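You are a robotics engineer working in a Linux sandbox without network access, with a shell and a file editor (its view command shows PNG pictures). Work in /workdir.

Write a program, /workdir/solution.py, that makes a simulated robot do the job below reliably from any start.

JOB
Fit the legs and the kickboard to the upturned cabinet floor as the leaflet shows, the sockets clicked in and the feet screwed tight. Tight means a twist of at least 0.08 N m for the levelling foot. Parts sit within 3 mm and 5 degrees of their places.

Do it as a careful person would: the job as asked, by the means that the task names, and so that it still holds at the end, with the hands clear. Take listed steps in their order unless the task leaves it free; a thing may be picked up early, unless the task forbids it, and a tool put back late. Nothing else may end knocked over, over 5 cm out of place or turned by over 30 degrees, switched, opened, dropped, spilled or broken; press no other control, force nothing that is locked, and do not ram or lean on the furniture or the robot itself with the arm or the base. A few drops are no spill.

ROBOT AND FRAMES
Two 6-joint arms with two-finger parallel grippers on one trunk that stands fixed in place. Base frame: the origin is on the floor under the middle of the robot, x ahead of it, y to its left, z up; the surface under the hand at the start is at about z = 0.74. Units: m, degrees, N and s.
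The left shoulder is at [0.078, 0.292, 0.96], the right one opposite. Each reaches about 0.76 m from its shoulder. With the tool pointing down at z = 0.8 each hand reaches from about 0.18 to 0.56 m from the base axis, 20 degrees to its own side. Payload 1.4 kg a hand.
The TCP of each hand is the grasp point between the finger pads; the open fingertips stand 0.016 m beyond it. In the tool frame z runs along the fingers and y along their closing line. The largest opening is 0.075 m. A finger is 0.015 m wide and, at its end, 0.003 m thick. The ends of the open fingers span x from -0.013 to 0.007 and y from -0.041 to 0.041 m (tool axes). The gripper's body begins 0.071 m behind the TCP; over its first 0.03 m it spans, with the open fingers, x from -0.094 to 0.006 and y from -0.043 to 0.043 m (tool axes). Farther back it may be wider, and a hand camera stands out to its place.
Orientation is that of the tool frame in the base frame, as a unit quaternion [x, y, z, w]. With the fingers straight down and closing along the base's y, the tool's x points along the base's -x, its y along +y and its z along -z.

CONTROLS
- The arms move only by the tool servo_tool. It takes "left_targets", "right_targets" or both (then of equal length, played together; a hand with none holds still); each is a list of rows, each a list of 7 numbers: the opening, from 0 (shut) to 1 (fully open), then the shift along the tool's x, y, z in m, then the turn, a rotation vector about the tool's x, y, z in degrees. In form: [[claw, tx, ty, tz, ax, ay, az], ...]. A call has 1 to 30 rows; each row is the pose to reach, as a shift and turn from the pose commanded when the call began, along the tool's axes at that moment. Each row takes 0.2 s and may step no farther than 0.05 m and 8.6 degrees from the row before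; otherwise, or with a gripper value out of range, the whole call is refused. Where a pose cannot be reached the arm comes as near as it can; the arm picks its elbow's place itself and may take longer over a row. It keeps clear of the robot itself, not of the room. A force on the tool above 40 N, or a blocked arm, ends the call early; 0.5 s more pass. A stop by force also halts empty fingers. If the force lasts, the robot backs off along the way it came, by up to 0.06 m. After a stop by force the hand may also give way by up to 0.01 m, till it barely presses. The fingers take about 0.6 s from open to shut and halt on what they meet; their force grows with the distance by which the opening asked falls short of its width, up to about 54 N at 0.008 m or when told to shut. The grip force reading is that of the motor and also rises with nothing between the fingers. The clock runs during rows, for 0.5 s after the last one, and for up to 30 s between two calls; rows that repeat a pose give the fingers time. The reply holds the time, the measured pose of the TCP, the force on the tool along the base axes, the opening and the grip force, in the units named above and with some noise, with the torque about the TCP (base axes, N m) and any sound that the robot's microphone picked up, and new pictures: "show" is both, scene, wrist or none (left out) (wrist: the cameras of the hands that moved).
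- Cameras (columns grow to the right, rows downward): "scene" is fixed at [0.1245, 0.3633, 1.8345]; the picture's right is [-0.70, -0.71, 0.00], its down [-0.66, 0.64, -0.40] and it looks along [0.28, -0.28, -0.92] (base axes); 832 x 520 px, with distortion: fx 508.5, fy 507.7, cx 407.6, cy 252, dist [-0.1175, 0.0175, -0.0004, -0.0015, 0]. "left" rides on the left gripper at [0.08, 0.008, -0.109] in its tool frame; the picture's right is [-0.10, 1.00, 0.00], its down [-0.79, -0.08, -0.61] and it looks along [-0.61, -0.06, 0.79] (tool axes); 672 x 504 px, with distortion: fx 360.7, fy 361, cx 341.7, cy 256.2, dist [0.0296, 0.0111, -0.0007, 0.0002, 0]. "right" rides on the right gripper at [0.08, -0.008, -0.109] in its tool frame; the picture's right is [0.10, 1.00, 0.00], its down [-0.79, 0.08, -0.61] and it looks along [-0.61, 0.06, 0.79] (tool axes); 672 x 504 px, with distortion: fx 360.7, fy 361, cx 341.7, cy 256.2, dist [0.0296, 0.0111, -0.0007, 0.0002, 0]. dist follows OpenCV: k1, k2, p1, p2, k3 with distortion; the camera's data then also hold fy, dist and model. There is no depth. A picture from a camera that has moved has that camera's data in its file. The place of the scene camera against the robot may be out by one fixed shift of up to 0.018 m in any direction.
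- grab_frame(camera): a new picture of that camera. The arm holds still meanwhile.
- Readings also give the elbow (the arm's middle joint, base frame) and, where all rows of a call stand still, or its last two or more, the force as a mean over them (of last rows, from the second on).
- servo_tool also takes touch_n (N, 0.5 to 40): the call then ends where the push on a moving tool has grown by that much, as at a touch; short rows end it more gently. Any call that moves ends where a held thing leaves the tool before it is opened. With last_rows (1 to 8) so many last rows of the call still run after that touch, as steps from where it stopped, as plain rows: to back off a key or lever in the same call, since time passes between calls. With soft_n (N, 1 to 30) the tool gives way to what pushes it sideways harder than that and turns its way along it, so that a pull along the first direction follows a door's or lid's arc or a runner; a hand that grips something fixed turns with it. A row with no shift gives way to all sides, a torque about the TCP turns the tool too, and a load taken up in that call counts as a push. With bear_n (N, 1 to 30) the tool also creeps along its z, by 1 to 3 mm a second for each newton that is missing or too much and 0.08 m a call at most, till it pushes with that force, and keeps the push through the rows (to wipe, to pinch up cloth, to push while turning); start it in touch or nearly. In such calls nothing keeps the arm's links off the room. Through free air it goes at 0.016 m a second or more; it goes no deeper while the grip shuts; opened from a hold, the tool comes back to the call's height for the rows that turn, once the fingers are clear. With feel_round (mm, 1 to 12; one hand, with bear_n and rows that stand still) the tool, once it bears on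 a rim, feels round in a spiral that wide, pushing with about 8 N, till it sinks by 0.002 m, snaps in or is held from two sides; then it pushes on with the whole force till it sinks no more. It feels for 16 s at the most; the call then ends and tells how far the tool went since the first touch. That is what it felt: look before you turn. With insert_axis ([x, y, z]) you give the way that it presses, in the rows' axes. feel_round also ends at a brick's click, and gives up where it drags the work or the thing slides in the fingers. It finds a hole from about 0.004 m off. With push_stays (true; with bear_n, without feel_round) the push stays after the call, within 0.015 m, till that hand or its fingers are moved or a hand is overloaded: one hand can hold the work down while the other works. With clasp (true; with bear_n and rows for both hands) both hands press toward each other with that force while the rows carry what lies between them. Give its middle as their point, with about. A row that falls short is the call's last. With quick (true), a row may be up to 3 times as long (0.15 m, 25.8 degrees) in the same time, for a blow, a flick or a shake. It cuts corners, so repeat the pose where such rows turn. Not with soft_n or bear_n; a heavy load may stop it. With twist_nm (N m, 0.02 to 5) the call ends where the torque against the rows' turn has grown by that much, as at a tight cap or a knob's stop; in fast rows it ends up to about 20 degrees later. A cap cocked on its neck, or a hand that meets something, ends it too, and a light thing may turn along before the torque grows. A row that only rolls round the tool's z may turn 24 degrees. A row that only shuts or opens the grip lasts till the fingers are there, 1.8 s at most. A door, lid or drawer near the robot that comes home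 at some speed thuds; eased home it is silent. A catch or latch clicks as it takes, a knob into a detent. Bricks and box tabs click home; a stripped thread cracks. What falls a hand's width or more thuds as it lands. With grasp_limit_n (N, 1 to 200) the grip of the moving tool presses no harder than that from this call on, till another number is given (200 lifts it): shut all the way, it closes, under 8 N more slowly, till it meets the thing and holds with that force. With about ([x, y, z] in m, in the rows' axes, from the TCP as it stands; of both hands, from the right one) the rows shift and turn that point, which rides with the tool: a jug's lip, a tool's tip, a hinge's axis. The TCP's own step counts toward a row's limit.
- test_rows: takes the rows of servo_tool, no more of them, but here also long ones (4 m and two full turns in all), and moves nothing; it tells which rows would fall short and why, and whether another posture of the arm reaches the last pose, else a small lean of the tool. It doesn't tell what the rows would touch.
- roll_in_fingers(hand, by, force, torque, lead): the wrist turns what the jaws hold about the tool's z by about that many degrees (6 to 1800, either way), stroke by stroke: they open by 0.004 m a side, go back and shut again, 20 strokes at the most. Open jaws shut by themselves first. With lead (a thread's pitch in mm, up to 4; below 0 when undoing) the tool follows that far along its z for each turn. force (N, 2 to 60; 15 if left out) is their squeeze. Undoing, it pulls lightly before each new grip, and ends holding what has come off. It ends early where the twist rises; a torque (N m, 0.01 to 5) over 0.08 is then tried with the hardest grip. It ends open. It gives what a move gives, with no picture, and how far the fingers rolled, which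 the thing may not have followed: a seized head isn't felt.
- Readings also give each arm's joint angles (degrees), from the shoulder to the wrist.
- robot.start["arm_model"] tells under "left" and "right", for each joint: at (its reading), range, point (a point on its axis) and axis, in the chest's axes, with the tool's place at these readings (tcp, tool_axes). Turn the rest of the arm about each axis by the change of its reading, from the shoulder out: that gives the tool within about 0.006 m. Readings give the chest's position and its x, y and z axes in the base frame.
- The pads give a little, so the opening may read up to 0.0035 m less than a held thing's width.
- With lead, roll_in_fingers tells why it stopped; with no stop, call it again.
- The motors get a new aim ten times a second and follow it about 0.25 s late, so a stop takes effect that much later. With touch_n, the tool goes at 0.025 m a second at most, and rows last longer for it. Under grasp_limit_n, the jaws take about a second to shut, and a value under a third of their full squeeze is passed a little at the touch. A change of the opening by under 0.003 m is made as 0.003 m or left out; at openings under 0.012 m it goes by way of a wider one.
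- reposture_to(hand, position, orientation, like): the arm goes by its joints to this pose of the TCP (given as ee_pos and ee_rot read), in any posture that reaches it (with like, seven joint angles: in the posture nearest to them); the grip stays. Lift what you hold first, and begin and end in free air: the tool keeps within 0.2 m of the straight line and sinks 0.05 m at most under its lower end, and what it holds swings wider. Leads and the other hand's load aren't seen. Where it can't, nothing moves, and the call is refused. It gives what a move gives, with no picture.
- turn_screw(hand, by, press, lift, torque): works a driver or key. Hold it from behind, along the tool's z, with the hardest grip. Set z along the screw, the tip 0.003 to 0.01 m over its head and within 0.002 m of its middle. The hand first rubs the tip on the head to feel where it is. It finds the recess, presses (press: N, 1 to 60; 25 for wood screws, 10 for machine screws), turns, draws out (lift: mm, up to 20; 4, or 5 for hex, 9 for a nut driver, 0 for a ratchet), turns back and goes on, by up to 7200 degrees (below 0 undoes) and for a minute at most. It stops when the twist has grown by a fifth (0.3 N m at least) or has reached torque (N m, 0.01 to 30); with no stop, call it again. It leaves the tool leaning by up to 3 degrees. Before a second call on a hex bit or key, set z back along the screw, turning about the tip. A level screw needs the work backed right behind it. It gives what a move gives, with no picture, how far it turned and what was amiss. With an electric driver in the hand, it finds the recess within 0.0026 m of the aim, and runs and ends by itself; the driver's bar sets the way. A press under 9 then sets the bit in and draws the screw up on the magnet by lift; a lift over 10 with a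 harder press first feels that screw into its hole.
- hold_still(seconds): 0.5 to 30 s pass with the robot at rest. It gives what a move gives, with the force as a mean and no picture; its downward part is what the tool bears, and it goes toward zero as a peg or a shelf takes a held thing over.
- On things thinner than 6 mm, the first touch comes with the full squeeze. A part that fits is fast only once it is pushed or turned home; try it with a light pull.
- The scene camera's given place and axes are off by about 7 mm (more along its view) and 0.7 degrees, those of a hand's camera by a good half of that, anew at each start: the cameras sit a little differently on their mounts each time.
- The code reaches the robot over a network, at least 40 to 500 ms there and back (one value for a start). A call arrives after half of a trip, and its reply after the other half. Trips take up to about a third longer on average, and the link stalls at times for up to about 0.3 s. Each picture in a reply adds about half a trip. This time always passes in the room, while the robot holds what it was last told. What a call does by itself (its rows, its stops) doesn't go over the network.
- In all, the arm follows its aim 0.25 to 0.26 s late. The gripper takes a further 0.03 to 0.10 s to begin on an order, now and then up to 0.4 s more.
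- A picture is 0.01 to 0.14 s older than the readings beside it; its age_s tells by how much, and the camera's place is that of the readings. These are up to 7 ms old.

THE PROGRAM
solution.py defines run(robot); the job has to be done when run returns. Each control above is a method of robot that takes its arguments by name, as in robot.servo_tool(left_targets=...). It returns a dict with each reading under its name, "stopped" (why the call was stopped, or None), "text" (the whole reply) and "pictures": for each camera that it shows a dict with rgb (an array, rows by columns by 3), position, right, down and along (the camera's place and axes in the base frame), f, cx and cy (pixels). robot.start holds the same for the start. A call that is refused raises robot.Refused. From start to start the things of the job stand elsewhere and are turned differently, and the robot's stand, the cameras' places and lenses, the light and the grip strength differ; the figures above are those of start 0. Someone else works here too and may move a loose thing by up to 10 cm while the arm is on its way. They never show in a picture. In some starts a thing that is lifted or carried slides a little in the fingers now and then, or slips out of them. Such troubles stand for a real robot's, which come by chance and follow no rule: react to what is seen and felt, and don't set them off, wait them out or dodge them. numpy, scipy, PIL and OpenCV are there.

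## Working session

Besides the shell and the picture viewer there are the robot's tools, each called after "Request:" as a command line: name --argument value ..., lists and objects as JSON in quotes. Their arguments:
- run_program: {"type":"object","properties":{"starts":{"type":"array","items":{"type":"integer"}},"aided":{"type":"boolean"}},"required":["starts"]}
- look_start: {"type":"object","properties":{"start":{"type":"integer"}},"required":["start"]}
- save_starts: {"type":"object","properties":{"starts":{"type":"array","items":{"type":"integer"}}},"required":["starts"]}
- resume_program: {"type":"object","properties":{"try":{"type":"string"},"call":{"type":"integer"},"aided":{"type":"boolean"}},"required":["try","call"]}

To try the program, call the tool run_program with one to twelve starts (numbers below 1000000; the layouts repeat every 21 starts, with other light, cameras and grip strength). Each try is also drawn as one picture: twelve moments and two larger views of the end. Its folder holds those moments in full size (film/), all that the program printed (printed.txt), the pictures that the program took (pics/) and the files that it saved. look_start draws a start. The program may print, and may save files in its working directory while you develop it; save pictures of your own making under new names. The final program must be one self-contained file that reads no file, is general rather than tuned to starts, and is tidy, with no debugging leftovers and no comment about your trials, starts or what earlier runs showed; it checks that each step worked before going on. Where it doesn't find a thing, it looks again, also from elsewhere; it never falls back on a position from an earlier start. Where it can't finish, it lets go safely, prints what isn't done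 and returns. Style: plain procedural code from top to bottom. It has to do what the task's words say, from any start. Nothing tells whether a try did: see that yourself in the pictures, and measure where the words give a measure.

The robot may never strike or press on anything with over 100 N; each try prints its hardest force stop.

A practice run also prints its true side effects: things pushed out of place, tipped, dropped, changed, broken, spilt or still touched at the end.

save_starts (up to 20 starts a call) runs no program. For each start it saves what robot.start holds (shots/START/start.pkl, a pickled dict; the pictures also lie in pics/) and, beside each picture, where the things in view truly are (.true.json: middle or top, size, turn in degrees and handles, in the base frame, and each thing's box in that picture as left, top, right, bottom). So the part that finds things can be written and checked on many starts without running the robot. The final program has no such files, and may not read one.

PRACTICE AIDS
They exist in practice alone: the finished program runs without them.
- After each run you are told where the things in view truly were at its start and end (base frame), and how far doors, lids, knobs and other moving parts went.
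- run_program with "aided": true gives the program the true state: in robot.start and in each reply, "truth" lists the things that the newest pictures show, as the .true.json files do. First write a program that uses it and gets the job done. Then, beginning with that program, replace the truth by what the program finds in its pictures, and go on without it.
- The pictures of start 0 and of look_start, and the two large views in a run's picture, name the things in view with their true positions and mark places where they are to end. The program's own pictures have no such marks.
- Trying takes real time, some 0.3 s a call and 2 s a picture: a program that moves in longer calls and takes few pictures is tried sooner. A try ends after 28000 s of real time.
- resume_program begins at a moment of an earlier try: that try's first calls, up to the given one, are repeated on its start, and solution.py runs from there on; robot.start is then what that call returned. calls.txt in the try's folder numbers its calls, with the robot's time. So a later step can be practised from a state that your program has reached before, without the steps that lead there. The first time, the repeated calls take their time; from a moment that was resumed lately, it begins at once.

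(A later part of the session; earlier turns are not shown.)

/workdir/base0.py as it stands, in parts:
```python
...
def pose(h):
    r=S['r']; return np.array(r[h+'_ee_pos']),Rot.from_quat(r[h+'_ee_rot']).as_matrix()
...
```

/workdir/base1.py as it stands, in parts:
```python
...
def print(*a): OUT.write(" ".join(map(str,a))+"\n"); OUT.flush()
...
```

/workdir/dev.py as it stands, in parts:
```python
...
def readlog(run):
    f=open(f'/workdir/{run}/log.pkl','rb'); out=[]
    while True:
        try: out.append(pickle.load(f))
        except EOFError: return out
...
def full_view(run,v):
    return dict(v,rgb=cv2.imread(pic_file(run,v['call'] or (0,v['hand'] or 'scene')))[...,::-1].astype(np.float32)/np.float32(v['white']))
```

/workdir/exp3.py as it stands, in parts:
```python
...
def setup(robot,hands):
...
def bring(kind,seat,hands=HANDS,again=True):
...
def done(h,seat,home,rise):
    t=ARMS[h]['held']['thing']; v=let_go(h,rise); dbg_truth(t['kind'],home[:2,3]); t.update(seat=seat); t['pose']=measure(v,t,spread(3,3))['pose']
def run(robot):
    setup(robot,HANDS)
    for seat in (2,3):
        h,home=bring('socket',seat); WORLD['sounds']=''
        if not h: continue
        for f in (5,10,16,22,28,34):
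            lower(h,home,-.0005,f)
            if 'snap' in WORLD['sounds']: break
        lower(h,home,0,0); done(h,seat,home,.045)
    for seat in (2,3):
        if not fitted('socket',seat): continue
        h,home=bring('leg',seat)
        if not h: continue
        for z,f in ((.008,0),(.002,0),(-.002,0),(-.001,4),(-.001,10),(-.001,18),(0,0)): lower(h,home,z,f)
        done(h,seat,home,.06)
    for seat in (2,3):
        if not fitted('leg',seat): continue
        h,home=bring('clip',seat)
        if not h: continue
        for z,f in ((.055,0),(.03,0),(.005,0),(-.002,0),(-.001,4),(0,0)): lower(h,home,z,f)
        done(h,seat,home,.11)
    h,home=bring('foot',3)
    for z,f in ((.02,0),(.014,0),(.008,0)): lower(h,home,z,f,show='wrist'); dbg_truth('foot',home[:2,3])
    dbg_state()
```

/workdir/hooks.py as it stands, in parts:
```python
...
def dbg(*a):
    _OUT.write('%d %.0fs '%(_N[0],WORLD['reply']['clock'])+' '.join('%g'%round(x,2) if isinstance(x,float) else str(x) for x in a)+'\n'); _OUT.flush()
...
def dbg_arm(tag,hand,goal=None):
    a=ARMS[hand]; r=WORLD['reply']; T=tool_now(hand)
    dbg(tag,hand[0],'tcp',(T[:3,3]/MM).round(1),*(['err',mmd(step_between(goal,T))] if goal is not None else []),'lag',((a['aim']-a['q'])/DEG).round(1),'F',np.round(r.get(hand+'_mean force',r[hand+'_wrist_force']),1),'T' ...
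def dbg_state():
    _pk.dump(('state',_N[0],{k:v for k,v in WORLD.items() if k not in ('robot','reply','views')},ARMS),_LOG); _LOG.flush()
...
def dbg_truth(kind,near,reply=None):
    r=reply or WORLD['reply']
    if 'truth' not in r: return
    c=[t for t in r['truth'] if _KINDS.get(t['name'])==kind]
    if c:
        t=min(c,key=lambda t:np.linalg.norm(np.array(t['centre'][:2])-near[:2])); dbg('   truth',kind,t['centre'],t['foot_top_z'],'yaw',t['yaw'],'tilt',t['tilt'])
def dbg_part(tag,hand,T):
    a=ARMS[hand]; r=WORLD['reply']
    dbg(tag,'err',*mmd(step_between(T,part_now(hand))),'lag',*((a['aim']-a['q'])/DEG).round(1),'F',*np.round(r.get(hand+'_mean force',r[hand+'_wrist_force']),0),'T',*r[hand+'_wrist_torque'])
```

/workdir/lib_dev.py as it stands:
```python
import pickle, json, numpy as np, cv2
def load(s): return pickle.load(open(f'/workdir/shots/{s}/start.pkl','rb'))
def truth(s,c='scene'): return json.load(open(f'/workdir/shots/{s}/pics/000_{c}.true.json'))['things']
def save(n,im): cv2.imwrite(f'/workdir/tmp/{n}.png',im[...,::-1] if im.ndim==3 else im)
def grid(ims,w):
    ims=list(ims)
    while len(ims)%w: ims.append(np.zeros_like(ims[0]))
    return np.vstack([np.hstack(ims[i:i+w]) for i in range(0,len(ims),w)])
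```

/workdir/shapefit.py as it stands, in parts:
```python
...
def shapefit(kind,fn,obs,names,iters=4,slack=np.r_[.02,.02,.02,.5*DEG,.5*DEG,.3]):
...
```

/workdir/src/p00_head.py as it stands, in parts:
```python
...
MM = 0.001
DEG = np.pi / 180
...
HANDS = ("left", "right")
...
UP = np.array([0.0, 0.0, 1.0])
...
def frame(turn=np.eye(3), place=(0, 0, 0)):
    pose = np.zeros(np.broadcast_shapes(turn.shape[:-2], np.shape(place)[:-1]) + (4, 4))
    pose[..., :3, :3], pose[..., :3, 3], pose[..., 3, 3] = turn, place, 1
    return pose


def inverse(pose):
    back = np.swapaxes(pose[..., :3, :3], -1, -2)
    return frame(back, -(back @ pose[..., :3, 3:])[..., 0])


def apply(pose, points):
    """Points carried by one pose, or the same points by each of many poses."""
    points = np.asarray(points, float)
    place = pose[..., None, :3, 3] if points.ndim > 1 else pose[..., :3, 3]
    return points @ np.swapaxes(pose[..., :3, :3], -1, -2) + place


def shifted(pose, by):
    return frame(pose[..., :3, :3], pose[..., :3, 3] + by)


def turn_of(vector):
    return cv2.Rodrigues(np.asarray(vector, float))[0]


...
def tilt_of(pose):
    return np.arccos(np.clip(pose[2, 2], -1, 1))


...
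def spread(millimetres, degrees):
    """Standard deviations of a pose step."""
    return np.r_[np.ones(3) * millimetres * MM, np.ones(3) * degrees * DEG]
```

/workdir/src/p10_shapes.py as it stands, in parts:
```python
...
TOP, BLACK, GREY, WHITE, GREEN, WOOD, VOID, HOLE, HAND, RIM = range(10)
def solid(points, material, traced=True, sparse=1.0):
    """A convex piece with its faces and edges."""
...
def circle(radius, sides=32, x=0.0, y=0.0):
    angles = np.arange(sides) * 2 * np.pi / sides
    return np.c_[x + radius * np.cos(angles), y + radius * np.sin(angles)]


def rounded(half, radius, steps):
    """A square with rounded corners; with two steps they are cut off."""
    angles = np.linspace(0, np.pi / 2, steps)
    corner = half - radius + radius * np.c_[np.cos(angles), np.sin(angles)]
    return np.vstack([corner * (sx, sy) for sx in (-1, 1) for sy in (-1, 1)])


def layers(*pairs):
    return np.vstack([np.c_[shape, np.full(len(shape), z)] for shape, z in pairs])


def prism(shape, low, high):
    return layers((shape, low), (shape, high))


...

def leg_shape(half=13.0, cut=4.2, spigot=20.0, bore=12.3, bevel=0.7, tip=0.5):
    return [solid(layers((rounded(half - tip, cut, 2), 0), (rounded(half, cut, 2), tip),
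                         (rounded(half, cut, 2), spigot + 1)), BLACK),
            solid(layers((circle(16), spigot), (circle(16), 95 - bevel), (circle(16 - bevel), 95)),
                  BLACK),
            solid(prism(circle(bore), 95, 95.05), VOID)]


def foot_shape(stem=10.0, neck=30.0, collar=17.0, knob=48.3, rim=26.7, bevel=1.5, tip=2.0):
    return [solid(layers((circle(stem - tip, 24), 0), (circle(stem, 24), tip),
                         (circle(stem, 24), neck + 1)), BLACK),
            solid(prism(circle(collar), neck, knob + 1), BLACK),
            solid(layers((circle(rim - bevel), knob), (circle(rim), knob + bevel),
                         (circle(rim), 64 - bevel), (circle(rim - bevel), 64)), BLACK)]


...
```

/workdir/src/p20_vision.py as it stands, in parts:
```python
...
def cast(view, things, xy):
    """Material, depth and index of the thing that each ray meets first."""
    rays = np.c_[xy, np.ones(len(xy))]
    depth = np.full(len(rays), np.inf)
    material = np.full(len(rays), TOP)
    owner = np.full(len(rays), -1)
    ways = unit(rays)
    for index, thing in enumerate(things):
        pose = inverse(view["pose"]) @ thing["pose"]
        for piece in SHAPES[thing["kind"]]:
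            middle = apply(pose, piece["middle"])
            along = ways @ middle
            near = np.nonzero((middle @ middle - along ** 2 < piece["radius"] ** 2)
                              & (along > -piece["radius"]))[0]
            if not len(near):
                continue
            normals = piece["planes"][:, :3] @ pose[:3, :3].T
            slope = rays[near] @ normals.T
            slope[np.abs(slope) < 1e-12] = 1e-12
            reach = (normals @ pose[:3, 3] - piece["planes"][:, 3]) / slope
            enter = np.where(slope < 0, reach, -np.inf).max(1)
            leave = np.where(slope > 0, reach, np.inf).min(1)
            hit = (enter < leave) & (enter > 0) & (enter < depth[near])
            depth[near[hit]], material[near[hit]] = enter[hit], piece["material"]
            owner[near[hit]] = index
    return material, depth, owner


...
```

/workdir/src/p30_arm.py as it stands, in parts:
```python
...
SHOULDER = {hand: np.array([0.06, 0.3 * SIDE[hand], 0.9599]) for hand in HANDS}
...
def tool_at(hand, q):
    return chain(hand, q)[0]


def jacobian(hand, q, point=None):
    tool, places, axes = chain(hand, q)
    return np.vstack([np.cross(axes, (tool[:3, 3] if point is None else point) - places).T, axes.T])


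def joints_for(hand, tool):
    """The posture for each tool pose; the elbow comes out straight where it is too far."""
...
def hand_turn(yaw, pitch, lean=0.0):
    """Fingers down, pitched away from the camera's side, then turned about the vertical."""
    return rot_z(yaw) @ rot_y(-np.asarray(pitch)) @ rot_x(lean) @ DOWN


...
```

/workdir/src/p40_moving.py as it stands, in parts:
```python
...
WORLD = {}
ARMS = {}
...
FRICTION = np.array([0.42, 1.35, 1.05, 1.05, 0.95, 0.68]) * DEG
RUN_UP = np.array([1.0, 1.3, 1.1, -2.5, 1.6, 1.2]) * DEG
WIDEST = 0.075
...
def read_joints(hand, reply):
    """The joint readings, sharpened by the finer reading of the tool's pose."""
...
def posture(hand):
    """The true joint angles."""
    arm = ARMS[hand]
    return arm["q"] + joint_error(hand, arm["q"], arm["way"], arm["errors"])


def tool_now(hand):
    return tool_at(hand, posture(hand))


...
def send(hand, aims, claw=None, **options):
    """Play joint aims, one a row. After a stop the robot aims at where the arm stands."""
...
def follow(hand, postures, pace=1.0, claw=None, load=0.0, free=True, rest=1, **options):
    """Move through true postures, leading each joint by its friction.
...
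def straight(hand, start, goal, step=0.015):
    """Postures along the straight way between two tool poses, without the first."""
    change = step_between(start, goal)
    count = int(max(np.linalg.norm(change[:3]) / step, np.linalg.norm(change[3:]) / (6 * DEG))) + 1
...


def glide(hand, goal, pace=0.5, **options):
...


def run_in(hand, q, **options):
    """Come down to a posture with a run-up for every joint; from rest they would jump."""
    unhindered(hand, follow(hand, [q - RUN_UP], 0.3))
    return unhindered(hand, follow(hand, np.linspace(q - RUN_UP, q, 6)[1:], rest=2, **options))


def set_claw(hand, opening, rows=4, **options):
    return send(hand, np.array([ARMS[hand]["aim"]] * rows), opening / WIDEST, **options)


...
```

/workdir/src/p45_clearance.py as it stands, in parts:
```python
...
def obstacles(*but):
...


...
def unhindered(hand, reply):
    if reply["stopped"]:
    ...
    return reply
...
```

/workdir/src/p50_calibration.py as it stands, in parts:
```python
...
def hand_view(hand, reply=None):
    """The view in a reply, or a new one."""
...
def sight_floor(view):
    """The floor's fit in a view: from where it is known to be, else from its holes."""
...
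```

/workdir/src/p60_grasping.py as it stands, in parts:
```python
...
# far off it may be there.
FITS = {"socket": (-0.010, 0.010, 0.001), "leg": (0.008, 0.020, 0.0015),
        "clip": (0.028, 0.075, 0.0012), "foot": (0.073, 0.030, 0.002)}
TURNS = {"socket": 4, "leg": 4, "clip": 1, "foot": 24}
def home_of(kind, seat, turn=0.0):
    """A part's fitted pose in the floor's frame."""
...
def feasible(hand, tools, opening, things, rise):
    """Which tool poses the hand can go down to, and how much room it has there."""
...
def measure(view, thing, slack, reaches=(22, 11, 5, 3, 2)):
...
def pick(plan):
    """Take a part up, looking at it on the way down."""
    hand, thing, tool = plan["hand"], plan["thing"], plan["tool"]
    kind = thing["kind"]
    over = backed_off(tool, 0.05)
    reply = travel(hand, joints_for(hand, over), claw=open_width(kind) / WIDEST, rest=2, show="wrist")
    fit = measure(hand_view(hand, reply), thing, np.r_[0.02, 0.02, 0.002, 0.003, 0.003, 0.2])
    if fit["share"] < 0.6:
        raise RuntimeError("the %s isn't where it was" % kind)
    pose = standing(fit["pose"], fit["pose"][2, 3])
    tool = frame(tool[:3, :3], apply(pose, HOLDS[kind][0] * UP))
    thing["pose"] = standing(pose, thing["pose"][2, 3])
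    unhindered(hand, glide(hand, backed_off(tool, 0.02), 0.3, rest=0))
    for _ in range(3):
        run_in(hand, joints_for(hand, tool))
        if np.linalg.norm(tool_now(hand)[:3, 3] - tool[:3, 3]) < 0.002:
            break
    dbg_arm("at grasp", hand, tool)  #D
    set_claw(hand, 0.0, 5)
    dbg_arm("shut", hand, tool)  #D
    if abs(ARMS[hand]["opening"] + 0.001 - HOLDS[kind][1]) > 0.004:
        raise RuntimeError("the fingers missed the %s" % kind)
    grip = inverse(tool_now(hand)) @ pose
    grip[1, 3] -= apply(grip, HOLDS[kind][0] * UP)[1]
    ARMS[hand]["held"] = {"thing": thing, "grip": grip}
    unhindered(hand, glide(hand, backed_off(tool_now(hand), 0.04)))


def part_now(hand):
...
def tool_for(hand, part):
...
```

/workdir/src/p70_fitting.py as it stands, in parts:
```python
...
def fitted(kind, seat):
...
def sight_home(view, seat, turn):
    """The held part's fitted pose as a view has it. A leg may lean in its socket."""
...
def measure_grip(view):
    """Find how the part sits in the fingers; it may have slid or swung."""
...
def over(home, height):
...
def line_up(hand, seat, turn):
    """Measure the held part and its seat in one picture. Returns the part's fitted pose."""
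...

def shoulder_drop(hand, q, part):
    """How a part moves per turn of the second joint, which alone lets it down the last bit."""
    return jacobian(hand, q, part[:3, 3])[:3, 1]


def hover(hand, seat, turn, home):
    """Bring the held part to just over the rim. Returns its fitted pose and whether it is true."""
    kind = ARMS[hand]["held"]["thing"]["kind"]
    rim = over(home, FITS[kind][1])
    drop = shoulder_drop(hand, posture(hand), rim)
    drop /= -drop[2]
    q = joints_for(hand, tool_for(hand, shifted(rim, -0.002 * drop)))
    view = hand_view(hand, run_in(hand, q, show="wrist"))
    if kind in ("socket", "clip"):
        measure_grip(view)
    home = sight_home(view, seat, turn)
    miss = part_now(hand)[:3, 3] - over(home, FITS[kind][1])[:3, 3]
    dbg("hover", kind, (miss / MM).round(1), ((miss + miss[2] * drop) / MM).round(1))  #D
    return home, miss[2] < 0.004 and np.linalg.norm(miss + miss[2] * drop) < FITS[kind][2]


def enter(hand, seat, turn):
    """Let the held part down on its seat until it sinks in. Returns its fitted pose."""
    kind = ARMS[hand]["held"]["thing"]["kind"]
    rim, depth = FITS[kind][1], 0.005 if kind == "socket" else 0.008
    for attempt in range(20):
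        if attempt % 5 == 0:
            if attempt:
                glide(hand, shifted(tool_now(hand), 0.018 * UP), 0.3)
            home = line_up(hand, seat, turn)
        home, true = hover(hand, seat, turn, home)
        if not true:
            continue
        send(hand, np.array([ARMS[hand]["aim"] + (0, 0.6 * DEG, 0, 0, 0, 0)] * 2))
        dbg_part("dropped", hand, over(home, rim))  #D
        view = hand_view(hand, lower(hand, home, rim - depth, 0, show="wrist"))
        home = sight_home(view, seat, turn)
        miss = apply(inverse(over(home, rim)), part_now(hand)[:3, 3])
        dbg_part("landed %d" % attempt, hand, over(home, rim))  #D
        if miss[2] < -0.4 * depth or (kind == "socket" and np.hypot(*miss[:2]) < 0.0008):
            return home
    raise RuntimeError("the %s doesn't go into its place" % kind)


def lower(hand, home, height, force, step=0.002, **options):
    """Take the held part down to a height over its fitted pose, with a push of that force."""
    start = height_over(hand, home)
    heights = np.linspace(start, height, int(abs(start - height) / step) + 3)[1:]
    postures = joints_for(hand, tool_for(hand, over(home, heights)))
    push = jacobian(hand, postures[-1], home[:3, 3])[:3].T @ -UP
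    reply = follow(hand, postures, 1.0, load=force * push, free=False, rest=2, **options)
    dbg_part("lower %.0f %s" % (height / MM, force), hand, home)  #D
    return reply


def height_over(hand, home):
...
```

View /workdir/tmp/a.png

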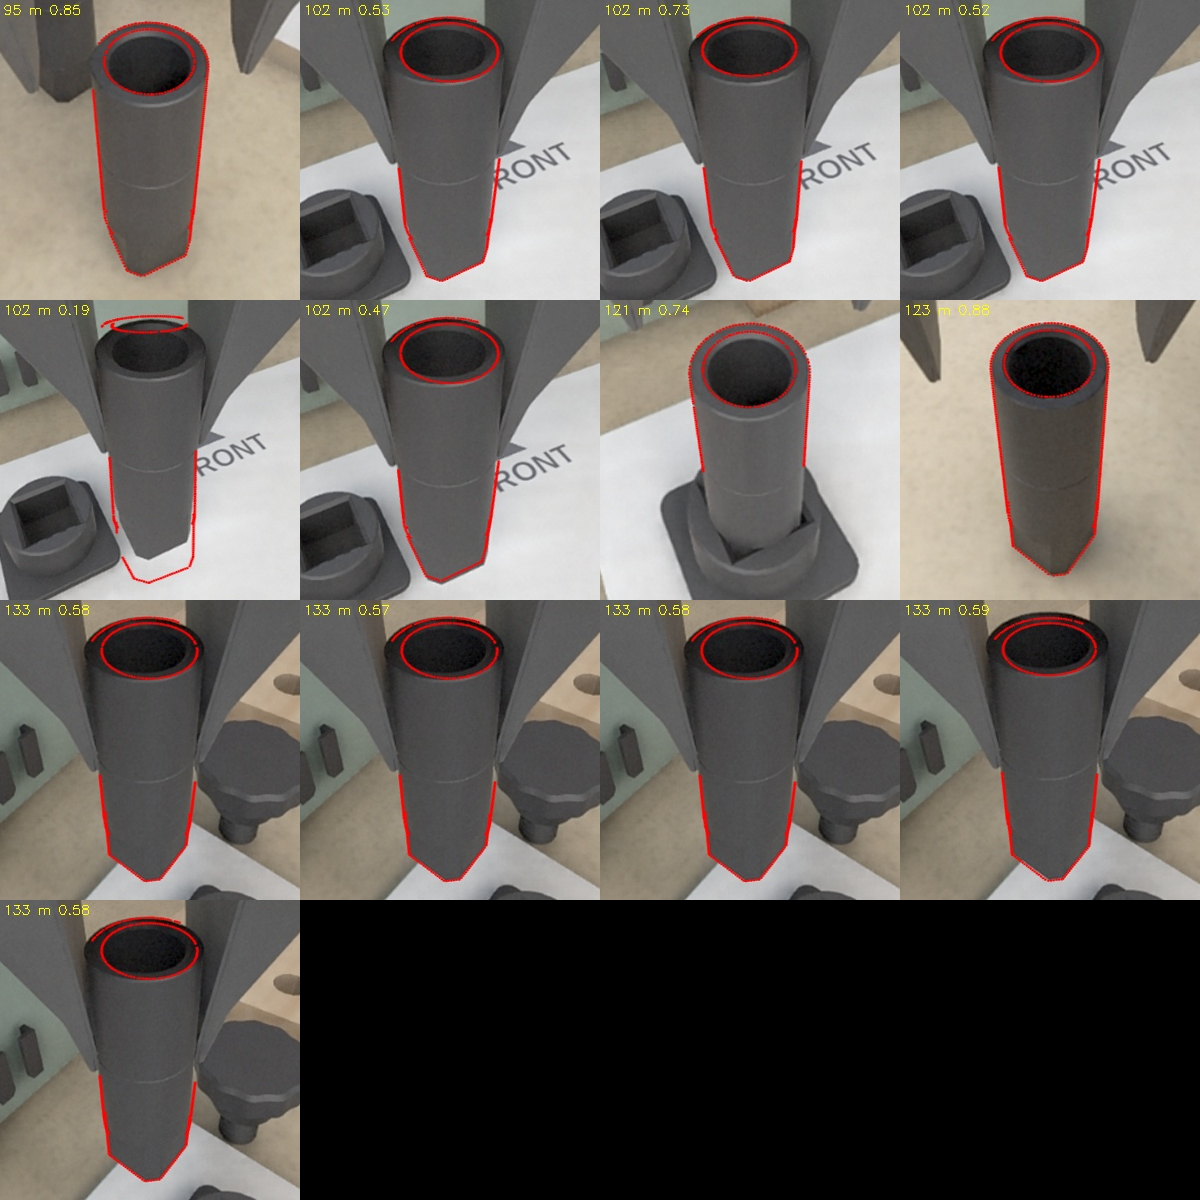

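```bash
cd /workdir && cat > tmp/s2.py <<'E'
import sys; sys.path.insert(0,'/workdir')
from dev import *
L=readlog(sys.argv[1]); lo,hi=map(int,sys.argv[2:4]); show=list(map(int,sys.argv[4:]))
st=[l for l in L if l[0]=='start'][0][1]
h='left'; aim=read_joints(h,st); C=tool_at(h,aim); q=aim
for l in L:
    if l[0]!='call': continue
    _,n,name,k,r=l
    if name=='servo_tool' and h+'_targets' in k:
        rows=np.array(k[h+'_targets']); Ts=[C@frame(turn_of(x[4:]*DEG),x[1:4]) for x in rows]; A=joints_for(h,np.array(Ts)); C=Ts[-1]
        q0=q; q=read_joints(h,r)
        if lo<=n<=hi:
            print(n,len(rows),'went',((q-q0)/DEG).round(2),'lag',((A[-1]-q)/DEG).round(2))
            if n in show:
                for a in A: print('      aim',((a-q0)/DEG).round(2))
E
python3 tmp/s2.py runs/018_start12 49 66 54; python3 tmp/s2.py runs/018_start0 80 85
```

```text
49 4 went [-2.51  1.32 -1.04 -0.75 -2.4  -2.7 ] lag [-0.23  1.56 -1.39 -1.31 -1.16 -0.5 ]
50 7 went [ 1.26  1.31  1.05 -2.26  1.    1.81] lag [ 0.42  1.35  0.96 -1.37  1.1   0.8 ]
51 4 went [-0.85 -0.25 -1.18  2.75 -1.5  -1.29] lag [-0.27 -1.23 -1.26  1.21 -1.04 -0.62]
52 7 went [ 1.15  0.24  1.18 -2.83  1.59  1.17] lag [ 0.48  1.15  1.01 -1.34  1.17  0.98]
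53 4 went [-0.96 -0.34 -0.39  2.41 -1.6  -0.92] lag [-0.43 -1.95 -1.94  1.56 -1.13 -0.89]
54 7 went [ 0.9   0.26  0.42 -1.5   1.5   1.14] lag [ 0.59  0.95  0.97 -2.18  1.28  0.77]
      aim [-0.14 -2.28 -2.02 -1.68  1.48 -0.4 ]
      aim [ 0.89  0.43  0.73 -2.18  1.81  1.2 ]
      aim [ 1.09  0.69  0.95 -2.68  2.13  1.44]
      aim [ 1.29  0.95  1.17 -3.18  2.45  1.68]
      aim [ 1.49  1.21  1.4  -3.68  2.77  1.92]
      aim [ 1.49  1.21  1.4  -3.68  2.77  1.92]
      aim [ 1.49  1.21  1.4  -3.68  2.77  1.92]
55 4 went [-1.11 -0.66 -1.31  2.13 -1.7  -1.42] lag [-0.28 -1.95 -1.76  1.38 -1.03 -0.87]
56 7 went [ 1.31  0.38  0.85 -2.91  1.8   1.41] lag [ 0.51  1.28  1.03 -1.51  1.25  0.64]
57 3 went [-1.39 -0.62 -1.03  2.88 -1.69 -1.4 ] lag [-0.2  -2.09 -1.43  1.39 -1.13 -0.94]
58 7 went [ 1.47  0.53  1.63 -3.25  1.79  1.31] lag [ 0.44  1.32  0.73 -1.09  1.17  0.64]
59 6 went [ 0.01 -1.88 -1.65  4.07  0.2  -0.1 ] lag [ 0.27 -1.94 -1.31  0.99  0.41  0.38]
60 3 went [-0.36  0.32  1.21 -1.11 -0.81  0.07] lag [-0.3   0.97  0.06 -0.74 -0.91  0.52]
61 3 went [-1.01  0.16 -1.01 -0.05 -1.2  -0.79] lag [-0.38  1.32 -1.39 -0.4  -1.2  -0.91]
62 7 went [ 1.33  1.46  1.09 -2.37  1.51  0.9 ] lag [ 0.32  1.26  0.7  -1.14  1.07  0.54]
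63 4 went [-1.37 -0.8  -1.1   2.69 -1.58 -1.3 ] lag [-0.31 -2.21 -1.27  1.13 -1.13 -0.8 ]
64 7 went [ 1.17  0.72  1.13 -2.58  1.57  0.79] lag [ 0.55  1.37  0.78 -1.31  1.23  0.93]
65 3 went [-1.24 -0.83 -1.42  2.71 -1.69 -1.07] lag [-0.2  -2.25 -0.87  0.83 -1.   -0.59]
66 7 went [ 1.28  1.18  1.13 -2.58  1.83  1.17] lag [ 0.61  1.13  1.23 -1.68  1.23  1.  ]
80 8 went [ -2.37  12.26 -21.88  10.43  -1.31  -2.59] lag [-0.45  1.81 -1.99  1.55 -1.19 -0.88]
81 7 went [ 0.98  1.99 -1.01 -2.    1.51  0.51] lag [ 0.58  1.63  0.7  -0.98  1.11  1.01]
82 4 went [-1.12 -0.13 -0.09  2.76 -1.67 -0.72] lag [-0.29 -1.82 -0.72  0.85 -0.98 -0.83]
83 7 went [ 1.35  0.09  1.09 -2.79  2.27  1.32] lag [ 0.53  1.46  0.62 -1.43  0.77  0.71]
84 4 went [-1.06 -0.73 -0.39  2.02 -2.18 -1.52] lag [-0.51 -2.07 -1.88  1.46 -1.26 -0.82]
85 7 went [ 1.04  0.7   0.07 -2.42  1.48  1.13] lag [ 0.55  1.59  0.27 -0.97  1.07  0.91]
```

```bash
cd /workdir && python3 - <<'E'
s=open('src/p10_shapes.py').read()
a=s.index('def leg_shape'); b=s.index('def foot_shape')
s=s[:a]+'''def leg_shape(half=13.0, cut=4.2, spigot=22.0, bore=10.7, sunk=1.5, bevel=0.7, tip=0.5, wide=16.0):
    return [solid(layers((rounded(half - tip, cut, 2), 0), (rounded(half, cut, 2), tip),
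                         (rounded(half, cut, 2), spigot + 1)), BLACK),
            solid(layers((circle(wide), spigot), (circle(wide), 95 - bevel),
                         (circle(wide - bevel), 95)), BLACK),
            solid(prism(circle(bore), 94.95 - sunk, 95 - sunk), VOID)]


'''+s[b:]
open('src/p10_shapes.py','w').write(s)
s=open('src/p20_vision.py').read()
s=s.replace('''            hit = (enter < leave) & (enter > 0) & (enter < depth[near])
''','''            enter -= 0.004 * (piece["material"] == VOID) * (enter < leave)
            hit = (enter < leave) & (enter > 0) & (enter < depth[near])
''')
open('src/p20_vision.py','w').write(s)
E
cat > tmp/s1.py <<'E'
import sys; sys.path.insert(0,'/workdir')
from shapefit import *
obs=[];seen=set()
for run in ('runs/018_start0','runs/018_start12','runs/014_start0'):
    for l in readlog(run):
        if l[0]=='fit' and l[4][0]['kind']=='leg' and (run,l[1]) not in seen:
            seen.add((run,l[1]))
            v=full_view(run,l[3][0]); obs.append((v,{'kind':'leg','pose':l[4][0]['pose']},l[5]))
print(len(obs))
ims=shapefit('leg',leg_shape,obs,('half','cut','spigot','bore','sunk','bevel','tip','wide'),iters=6,slack=np.r_[.02,.02,.02,1*DEG,1*DEG,.3])
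print([(round(float(o[1]['pose'][2,3]*1000),1),round(float(tilt_of(o[1]['pose'])/DEG),1)) for o in obs])
save('a',grid(ims[:8],4))
E
python3 tmp/s1.py
```

```text
9
leg {'half': '13.18(0.05)', 'cut': '4.07(0.09)', 'spigot': '21.31(0.52)', 'bore': '11.45(0.04)', 'sunk': '1.32(0.15)', 'bevel': '0.25(0.18)', 'tip': '0.05(0.33)', 'wide': '16.20(0.04)'} ['0.97', '0.97', '0.96', '0.99', '0.93', '0.98', '0.95', '0.97', '0.76']
[(737.8, 0.1), (798.5, 1.1), (759.5, 0.2), (738.5, 0.2), (797.1, 0.5), (739.7, 0.2), (797.5, 0.5), (737.2, 0.1), (794.7, 1.6)]
```

```bash
cd /workdir && sed -i "s/('half','cut','spigot','bore','sunk','bevel','tip','wide')/('half','cut','spigot','bore','sunk','bevel')/" tmp/s1.py && python3 tmp/s1.py
```

```text
9
leg {'half': '13.04(0.04)', 'cut': '4.01(0.08)', 'spigot': '21.54(0.51)', 'bore': '11.28(0.03)', 'sunk': '1.30(0.15)', 'bevel': '0.33(0.17)'} ['0.96', '0.95', '0.96', '0.99', '0.92', '0.98', '0.94', '0.97', '0.77']
[(739.1, 0.2), (799.3, 0.8), (760.9, 0.4), (739.7, 0.4), (797.8, 0.4), (741.0, 0.4), (798.3, 0.3), (738.5, 0.1), (795.4, 1.7)]
```

View /workdir/tmp/a.png

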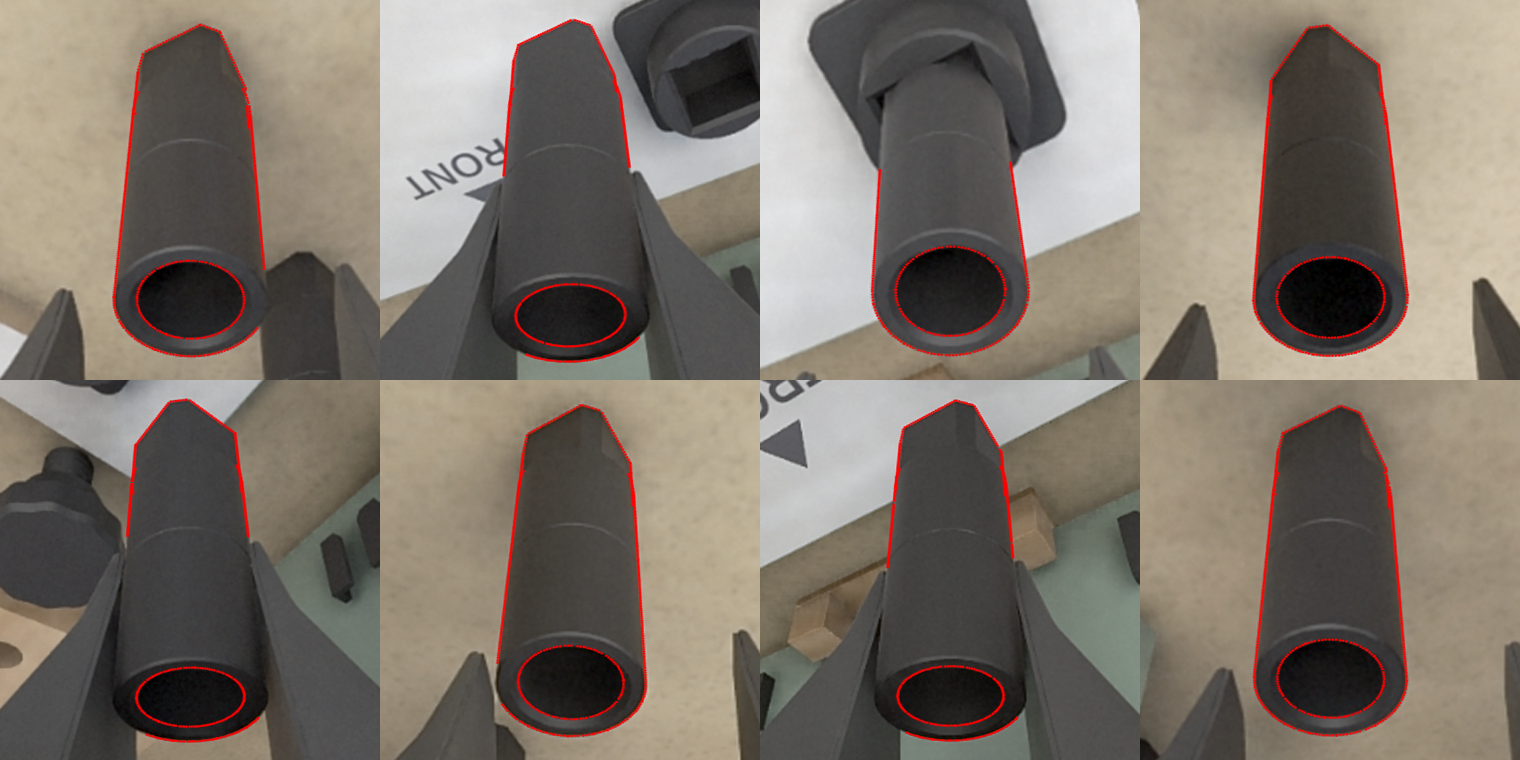

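```bash
cd /workdir && python3 - <<'E'
s=open('src/p10_shapes.py').read()
s=s.replace("half=13.0, cut=4.2, spigot=22.0, bore=10.7, sunk=1.5, bevel=0.7, tip=0.5, wide=16.0","half=13.0, cut=4.0, spigot=22.0, bore=11.3, sunk=1.3, bevel=0.4, tip=0.5, wide=16.0")
open('src/p10_shapes.py','w').write(s)
s=open('src/p40_moving.py').read()
a=s.index('def run_in('); b=s.index('def set_claw')
s=s[:a]+'''def run_in(hand, q, joints=1.0, **options):
    """Come down to a posture with a run-up for the joints; from rest they would jump."""
    start = q - joints * RUN_UP
    unhindered(hand, follow(hand, [start], 0.3))
    return unhindered(hand, follow(hand, np.linspace(start, q, 6)[1:], rest=2, **options))


def trim(hand, point, miss, **options):
    """Make up for a level miss of a point by the wrist alone, which stops more exactly."""
    q = posture(hand)
    q[3:5] -= np.linalg.solve(jacobian(hand, q, point)[:2, 3:5], miss[:2])
    return run_in(hand, q, np.array([0, 0, 0, 0.6, 1, 0]), **options)


'''+s[b:]
s=s.replace("RUN_UP = np.array([1.0, 1.3, 1.1, -2.5, 1.6, 1.2])","RUN_UP = np.array([1.0, 1.8, 1.5, -3.0, 1.6, 1.3])")
open('src/p40_moving.py','w').write(s)
s=open('src/p60_grasping.py').read()
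s=s.replace('''FITS = {"socket": (-0.010, 0.010, 0.001), "leg": (0.008, 0.020, 0.0015),
        "clip": (0.028, 0.075, 0.0012), "foot": (0.073, 0.030, 0.002)}''','''FITS = {"socket": (-0.010, 0.010, 0.0013), "leg": (0.0057, 0.0223, 0.002),
        "clip": (0.028, 0.073, 0.0013), "foot": (0.0707, 0.030, 0.002)}''')
s=s.replace('''    for _ in range(3):
        run_in(hand, joints_for(hand, tool))
        if np.linalg.norm(tool_now(hand)[:3, 3] - tool[:3, 3]) < 0.002:
            break
''','''    for _ in range(3):
        run_in(hand, joints_for(hand, tool))
        if np.linalg.norm(tool_now(hand)[:3, 3] - tool[:3, 3]) < 0.0025:
            break
''')
open('src/p60_grasping.py','w').write(s)
s=open('src/p70_fitting.py').read()
a=s.index('def shoulder_drop('); b=s.index('def lower(')
s=s[:a]+'''def hover(hand, seat, turn, home):
    """Bring the held part to just over the rim. Returns its fitted pose and whether it is true.

    The second joint alone lets the part down the last bit, so the part waits on that joint's arc.
    """
    kind = ARMS[hand]["held"]["thing"]["kind"]
    rim = over(home, FITS[kind][1])
    drop = jacobian(hand, posture(hand), rim[:3, 3])[:3, 1]
    drop /= -drop[2]
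    reply = run_in(hand, joints_for(hand, tool_for(hand, shifted(rim, -0.0025 * drop))), show="wrist")
    for trims in range(4):
        view = hand_view(hand, reply)
        if kind in ("socket", "clip"):
            measure_grip(view)
        home = sight_home(view, seat, turn)
        place = part_now(hand)[:3, 3]
        miss = place - over(home, FITS[kind][1])[:3, 3]
        height, miss = miss[2], miss + miss[2] * drop
        dbg("hover", kind, trims, height / MM, (miss / MM).round(1))  #D
        if height < 0.005 and np.linalg.norm(miss) < FITS[kind][2]:
            return home, True
        if trims == 3 or not 0.0005 < height < 0.005 or np.linalg.norm(miss) > 0.005:
            return home, False
        reply = trim(hand, place, miss, show="wrist")


def enter(hand, seat, turn):
    """Let the held part down on its seat until it sinks in. Returns its fitted pose."""
    kind = ARMS[hand]["held"]["thing"]["kind"]
    rim, depth = FITS[kind][1], 0.005 if kind == "socket" else 0.008
    for attempt in range(12):
        if attempt % 4 == 0:
            if attempt:
                glide(hand, shifted(tool_now(hand), 0.018 * UP), 0.3)
            home = line_up(hand, seat, turn)
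        home, true = hover(hand, seat, turn, home)
        if not true:
            continue
        send(hand, np.array([ARMS[hand]["aim"] * (1, 0, 1, 1, 1, 1)
                             + (ARMS[hand]["q"] + ARMS[hand]["drag"].sum(1) + 0.7 * DEG)
                             * (0, 1, 0, 0, 0, 0)] * 2))
        dbg_part("dropped", hand, over(home, rim))  #D
        view = hand_view(hand, lower(hand, home, rim - depth, 0, show="wrist"))
        home = sight_home(view, seat, turn)
        miss = apply(inverse(over(home, rim)), part_now(hand)[:3, 3])
        dbg_part("landed %d" % attempt, hand, over(home, rim))  #D
        if miss[2] < -0.4 * depth or (kind == "socket" and np.hypot(*miss[:2]) < 0.0008):
            return home
    raise RuntimeError("the %s doesn't go into its place" % kind)


'''+s[b:]
s=s.replace('''        send(hand, np.array([ARMS[hand]["aim"] * (1, 0, 1, 1, 1, 1)
                             + (ARMS[hand]["q"] + ARMS[hand]["drag"].sum(1) + 0.7 * DEG)
                             * (0, 1, 0, 0, 0, 0)] * 2))
''','''        follow(hand, posture(hand) + (0, 0.7 * DEG, 0, 0, 0, 0), free=False)
''')
s+='''

def widest_stroke(hand, top, things):
    """Tool turns for the widest clockwise stroke about a foot, with as little pitch as will do."""
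    bearing = np.arctan2(*(top - SHOULDER[hand])[1::-1])
    best, most = [], 0
    for pitch in np.arange(0, 42, 4) * DEG:
        turns = hand_turn(bearing + np.arange(90, -91, -6) * DEG, pitch)
        labels, count = ndimage.label(feasible(hand, frame(turns, top), WIDEST, things, 0.01) > 0.004)
        for label in range(1, count + 1):
            worth = (labels == label).sum() * np.exp(-pitch / (45 * DEG))
            if worth > most:
                best, most = turns[labels == label], worth
    return best
'''
open('src/p70_fitting.py','w').write(s)
s=open('exp3.py').read()
s=s[:s.index('def run(robot)')]+'''def run(robot):
    setup(robot,HANDS)
    for seat in (3,2):
        h,home=bring('socket',seat); WORLD['sounds']=''
        if not h: continue
        for f in (8,16,22,28,34):
            lower(h,home,-.0005,f)
            if 'snap' in WORLD['sounds']: break
        lower(h,home,0,0); done(h,seat,home,.045)
    for seat in (3,2):
        if not fitted('socket',seat): continue
        h,home=bring('leg',seat)
        if not h: continue
        for z,f in ((.002,0),(-.001,0),(-.001,5),(0,0)): lower(h,home,z,f)
        done(h,seat,home,.06)
    for seat in (3,2):
        if not fitted('leg',seat): continue
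        h,home=bring('clip',seat)
        if not h: continue
        for z,f in ((.03,0),(.005,0),(-.002,0),(-.001,4),(0,0)): lower(h,home,z,f)
        done(h,seat,home,.11)
    h,home=bring('foot',3)
    for z,f in ((.02,0),(.014,0),(.01,0)): lower(h,home,z,f,show='wrist'); dbg_truth('foot',home[:2,3])
    lower(h,home,height_over(h,home),0)
    t=ARMS[h]['held']['thing']; t['pose']=part_now(h); z=height_over(h,home); ARMS[h]['held']=None; t['seat']=3
    for k in range(16):
        top=over(home,z+.058)[:3,3]; turns=widest_stroke(h,top,obstacles(t,fitted('leg',3)))
        if not k: dbg('stroke',len(turns),np.arccos(-turns[0][2,2])/DEG)
        set_claw(h,WIDEST,grasp_limit_n=8)
        follow(h,joints_for(h,frame(turns[::-1],top)) if k else straight(h,tool_now(h),frame(turns[0],top)))
        v=hand_view(h); t['pose']=measure(v,t,spread(3,3))['pose']; z=apply(inverse(sight_floor(v)['pose']@home_of('foot',3)),t['pose'][:3,3])[2]; dbg('HEIGHT',k,z/MM)
        set_claw(h,0,6); dbg_arm('grip',h,frame(turns[0],top))
        for part in np.array_split(np.arange(len(turns)),2):
            r=follow(h,joints_for(h,frame(turns[part],top)),load=jacobian(h,posture(h),top)[:3].T@-UP*2,free=False,show='wrist'); dbg_arm('turned',h,frame(turns[part[-1]],top))
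        dbg_truth('foot',home[:2,3])
    set_claw(h,WIDEST)
    dbg_state()
'''
open('exp3.py','w').write(s)
E
python3 build.py dev exp3.py && timeout 500 python3 fake.py 0; grep -v "^[0-9]* [0-9]*s fit" tmp/fake0/out.txt | cut -c1-150 | grep -E "stroke|Error|line|cpu" | head -12
```

```text
1652 lines
183 392s stroke 31 0
cpu 34 s
```

Request:
run_program --starts '[0,12]' --aided true

```text
start 0: the program ran to its end; ended at 299 s after 140 calls; force stops 0; side effects: lg clip1 is still touched; picture: runs/019_start0/film.png
truly, at the start (base frame, m): cabinet floor middle [0.317, 0.049, 0.748], turned -93.0 degrees; cabinet leg middle [0.508, 0.284, 0.787], turned 170.0 degrees; cabinet leg middle [0.565, 0.135, 0.787], turned 162.0 degrees; cabinet leg middle [0.429, 0.325, 0.787], turned -28.0 degrees; cabinet leg middle [0.339, 0.521, 0.787], turned -50.0 degrees; plinth clip middle [0.285, -0.186, 0.748], turned -20.0 degrees; plinth clip middle [0.561, -0.202, 0.748], turned -12.0 degrees; green kickboard middle [0.509, 0.03, 0.803], turned -90.0 degrees; leg socket middle [0.214, 0.35, 0.759], turned 32.0 degrees; levelling foot middle [0.574, -0.118, 0.772], turned 23.0 degrees; leg socket middle [0.28, 0.447, 0.759], turned 91.0 degrees; levelling foot middle [0.342, -0.32, 0.772], turned -163.0 degrees; leg socket middle [0.348, 0.312, 0.759], turned 150.0 degrees; levelling foot middle [0.206, -0.189, 0.772], turned 159.0 degrees; leg socket middle [0.45, 0.465, 0.759], turned 35.0 degrees; levelling foot middle [0.393, -0.145, 0.772], turned -37.0 degrees
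truly, at the end (base frame, m): cabinet floor middle [0.317, 0.049, 0.748], turned -93.0 degrees; cabinet leg middle [0.508, 0.284, 0.787], turned 170.0 degrees; cabinet leg middle [0.565, 0.135, 0.787], turned 162.0 degrees; cabinet leg middle [0.376, 0.161, 0.809], turned -93.0 degrees; cabinet leg middle [0.363, -0.067, 0.809], turned -93.0 degrees; plinth clip middle [0.285, -0.186, 0.748], turned -20.0 degrees; plinth clip middle [0.373, -0.07, 0.864], turned -92.0 degrees; green kickboard middle [0.509, 0.03, 0.803], turned -90.0 degrees; levelling foot middle [0.574, -0.118, 0.772], turned 23.0 degrees; leg socket middle [0.376, 0.161, 0.766], turned -3.0 degrees; levelling foot middle [0.342, -0.32, 0.772], turned -163.0 degrees; leg socket middle [0.363, -0.068, 0.765], turned 87.0 degrees; levelling foot middle [0.206, -0.189, 0.772], turned 159.0 degrees; leg socket middle [0.45, 0.465, 0.759], turned 35.0 degrees; levelling foot middle [0.393, -0.145, 0.772], turned -37.0 degrees; leaflet middle [0.763, -0.21, 0.873], turned -91.0 degrees
CRASH he %s isn't in the fingers as it was" % kind)
RuntimeError: the clip isn't in the fingers as it was

start 12: the program ran to its end; ended at 213 s after 96 calls; force stops 0; side effects: lg leg1 is still touched; picture: runs/019_start12/film.png
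truly, at the start (base frame, m): cabinet floor middle [0.377, 0.032, 0.748], turned -91.0 degrees; cabinet leg middle [0.675, 0.424, 0.787], turned -146.0 degrees; cabinet leg middle [0.533, 0.434, 0.787], turned 42.0 degrees; cabinet leg middle [0.678, 0.089, 0.787], turned 88.0 degrees; cabinet leg middle [0.63, 0.321, 0.787], turned -114.0 degrees; plinth clip middle [0.342, -0.19, 0.748], turned -173.0 degrees; plinth clip middle [0.315, -0.308, 0.748], turned 65.0 degrees; green kickboard middle [0.559, 0.03, 0.803], turned -90.0 degrees; leg socket middle [0.355, 0.29, 0.759], turned 36.0 degrees; levelling foot middle [0.593, -0.263, 0.772], turned 76.0 degrees; leg socket middle [0.281, 0.501, 0.759], turned 40.0 degrees; levelling foot middle [0.25, -0.19, 0.772], turned 86.0 degrees; leg socket middle [0.478, 0.306, 0.759], turned -152.0 degrees; levelling foot middle [0.635, -0.124, 0.772], turned -67.0 degrees; leg socket middle [0.444, 0.471, 0.759], turned -134.0 degrees; levelling foot middle [0.411, -0.397, 0.772], turned -2.0 degrees
truly, at the end (base frame, m): cabinet floor middle [0.377, 0.032, 0.748], turned -91.0 degrees; cabinet leg middle [0.675, 0.424, 0.787], turned -146.0 degrees; cabinet leg middle [0.377, -0.124, 0.812], turned -86.0 degrees; cabinet leg middle [0.678, 0.089, 0.787], turned 88.0 degrees; cabinet leg middle [0.63, 0.321, 0.787], turned -114.0 degrees; plinth clip middle [0.342, -0.19, 0.748], turned -173.0 degrees; plinth clip middle [0.315, -0.308, 0.748], turned 65.0 degrees; green kickboard middle [0.559, 0.03, 0.803], turned -90.0 degrees; leg socket middle [0.355, 0.29, 0.759], turned 36.0 degrees; levelling foot middle [0.593, -0.263, 0.772], turned 76.0 degrees; leg socket middle [0.432, 0.146, 0.766], turned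 -91.0 degrees; levelling foot middle [0.25, -0.19, 0.772], turned 86.0 degrees; leg socket middle [0.478, 0.306, 0.759], turned -152.0 degrees; levelling foot middle [0.635, -0.124, 0.772], turned -67.0 degrees; leg socket middle [0.427, -0.084, 0.765], turned 89.0 degrees; levelling foot middle [0.411, -0.397, 0.772], turned -2.0 degrees
CRASH the %s isn't in the fingers as it was" % kind)
RuntimeError: the leg isn't in the fingers as it was
```

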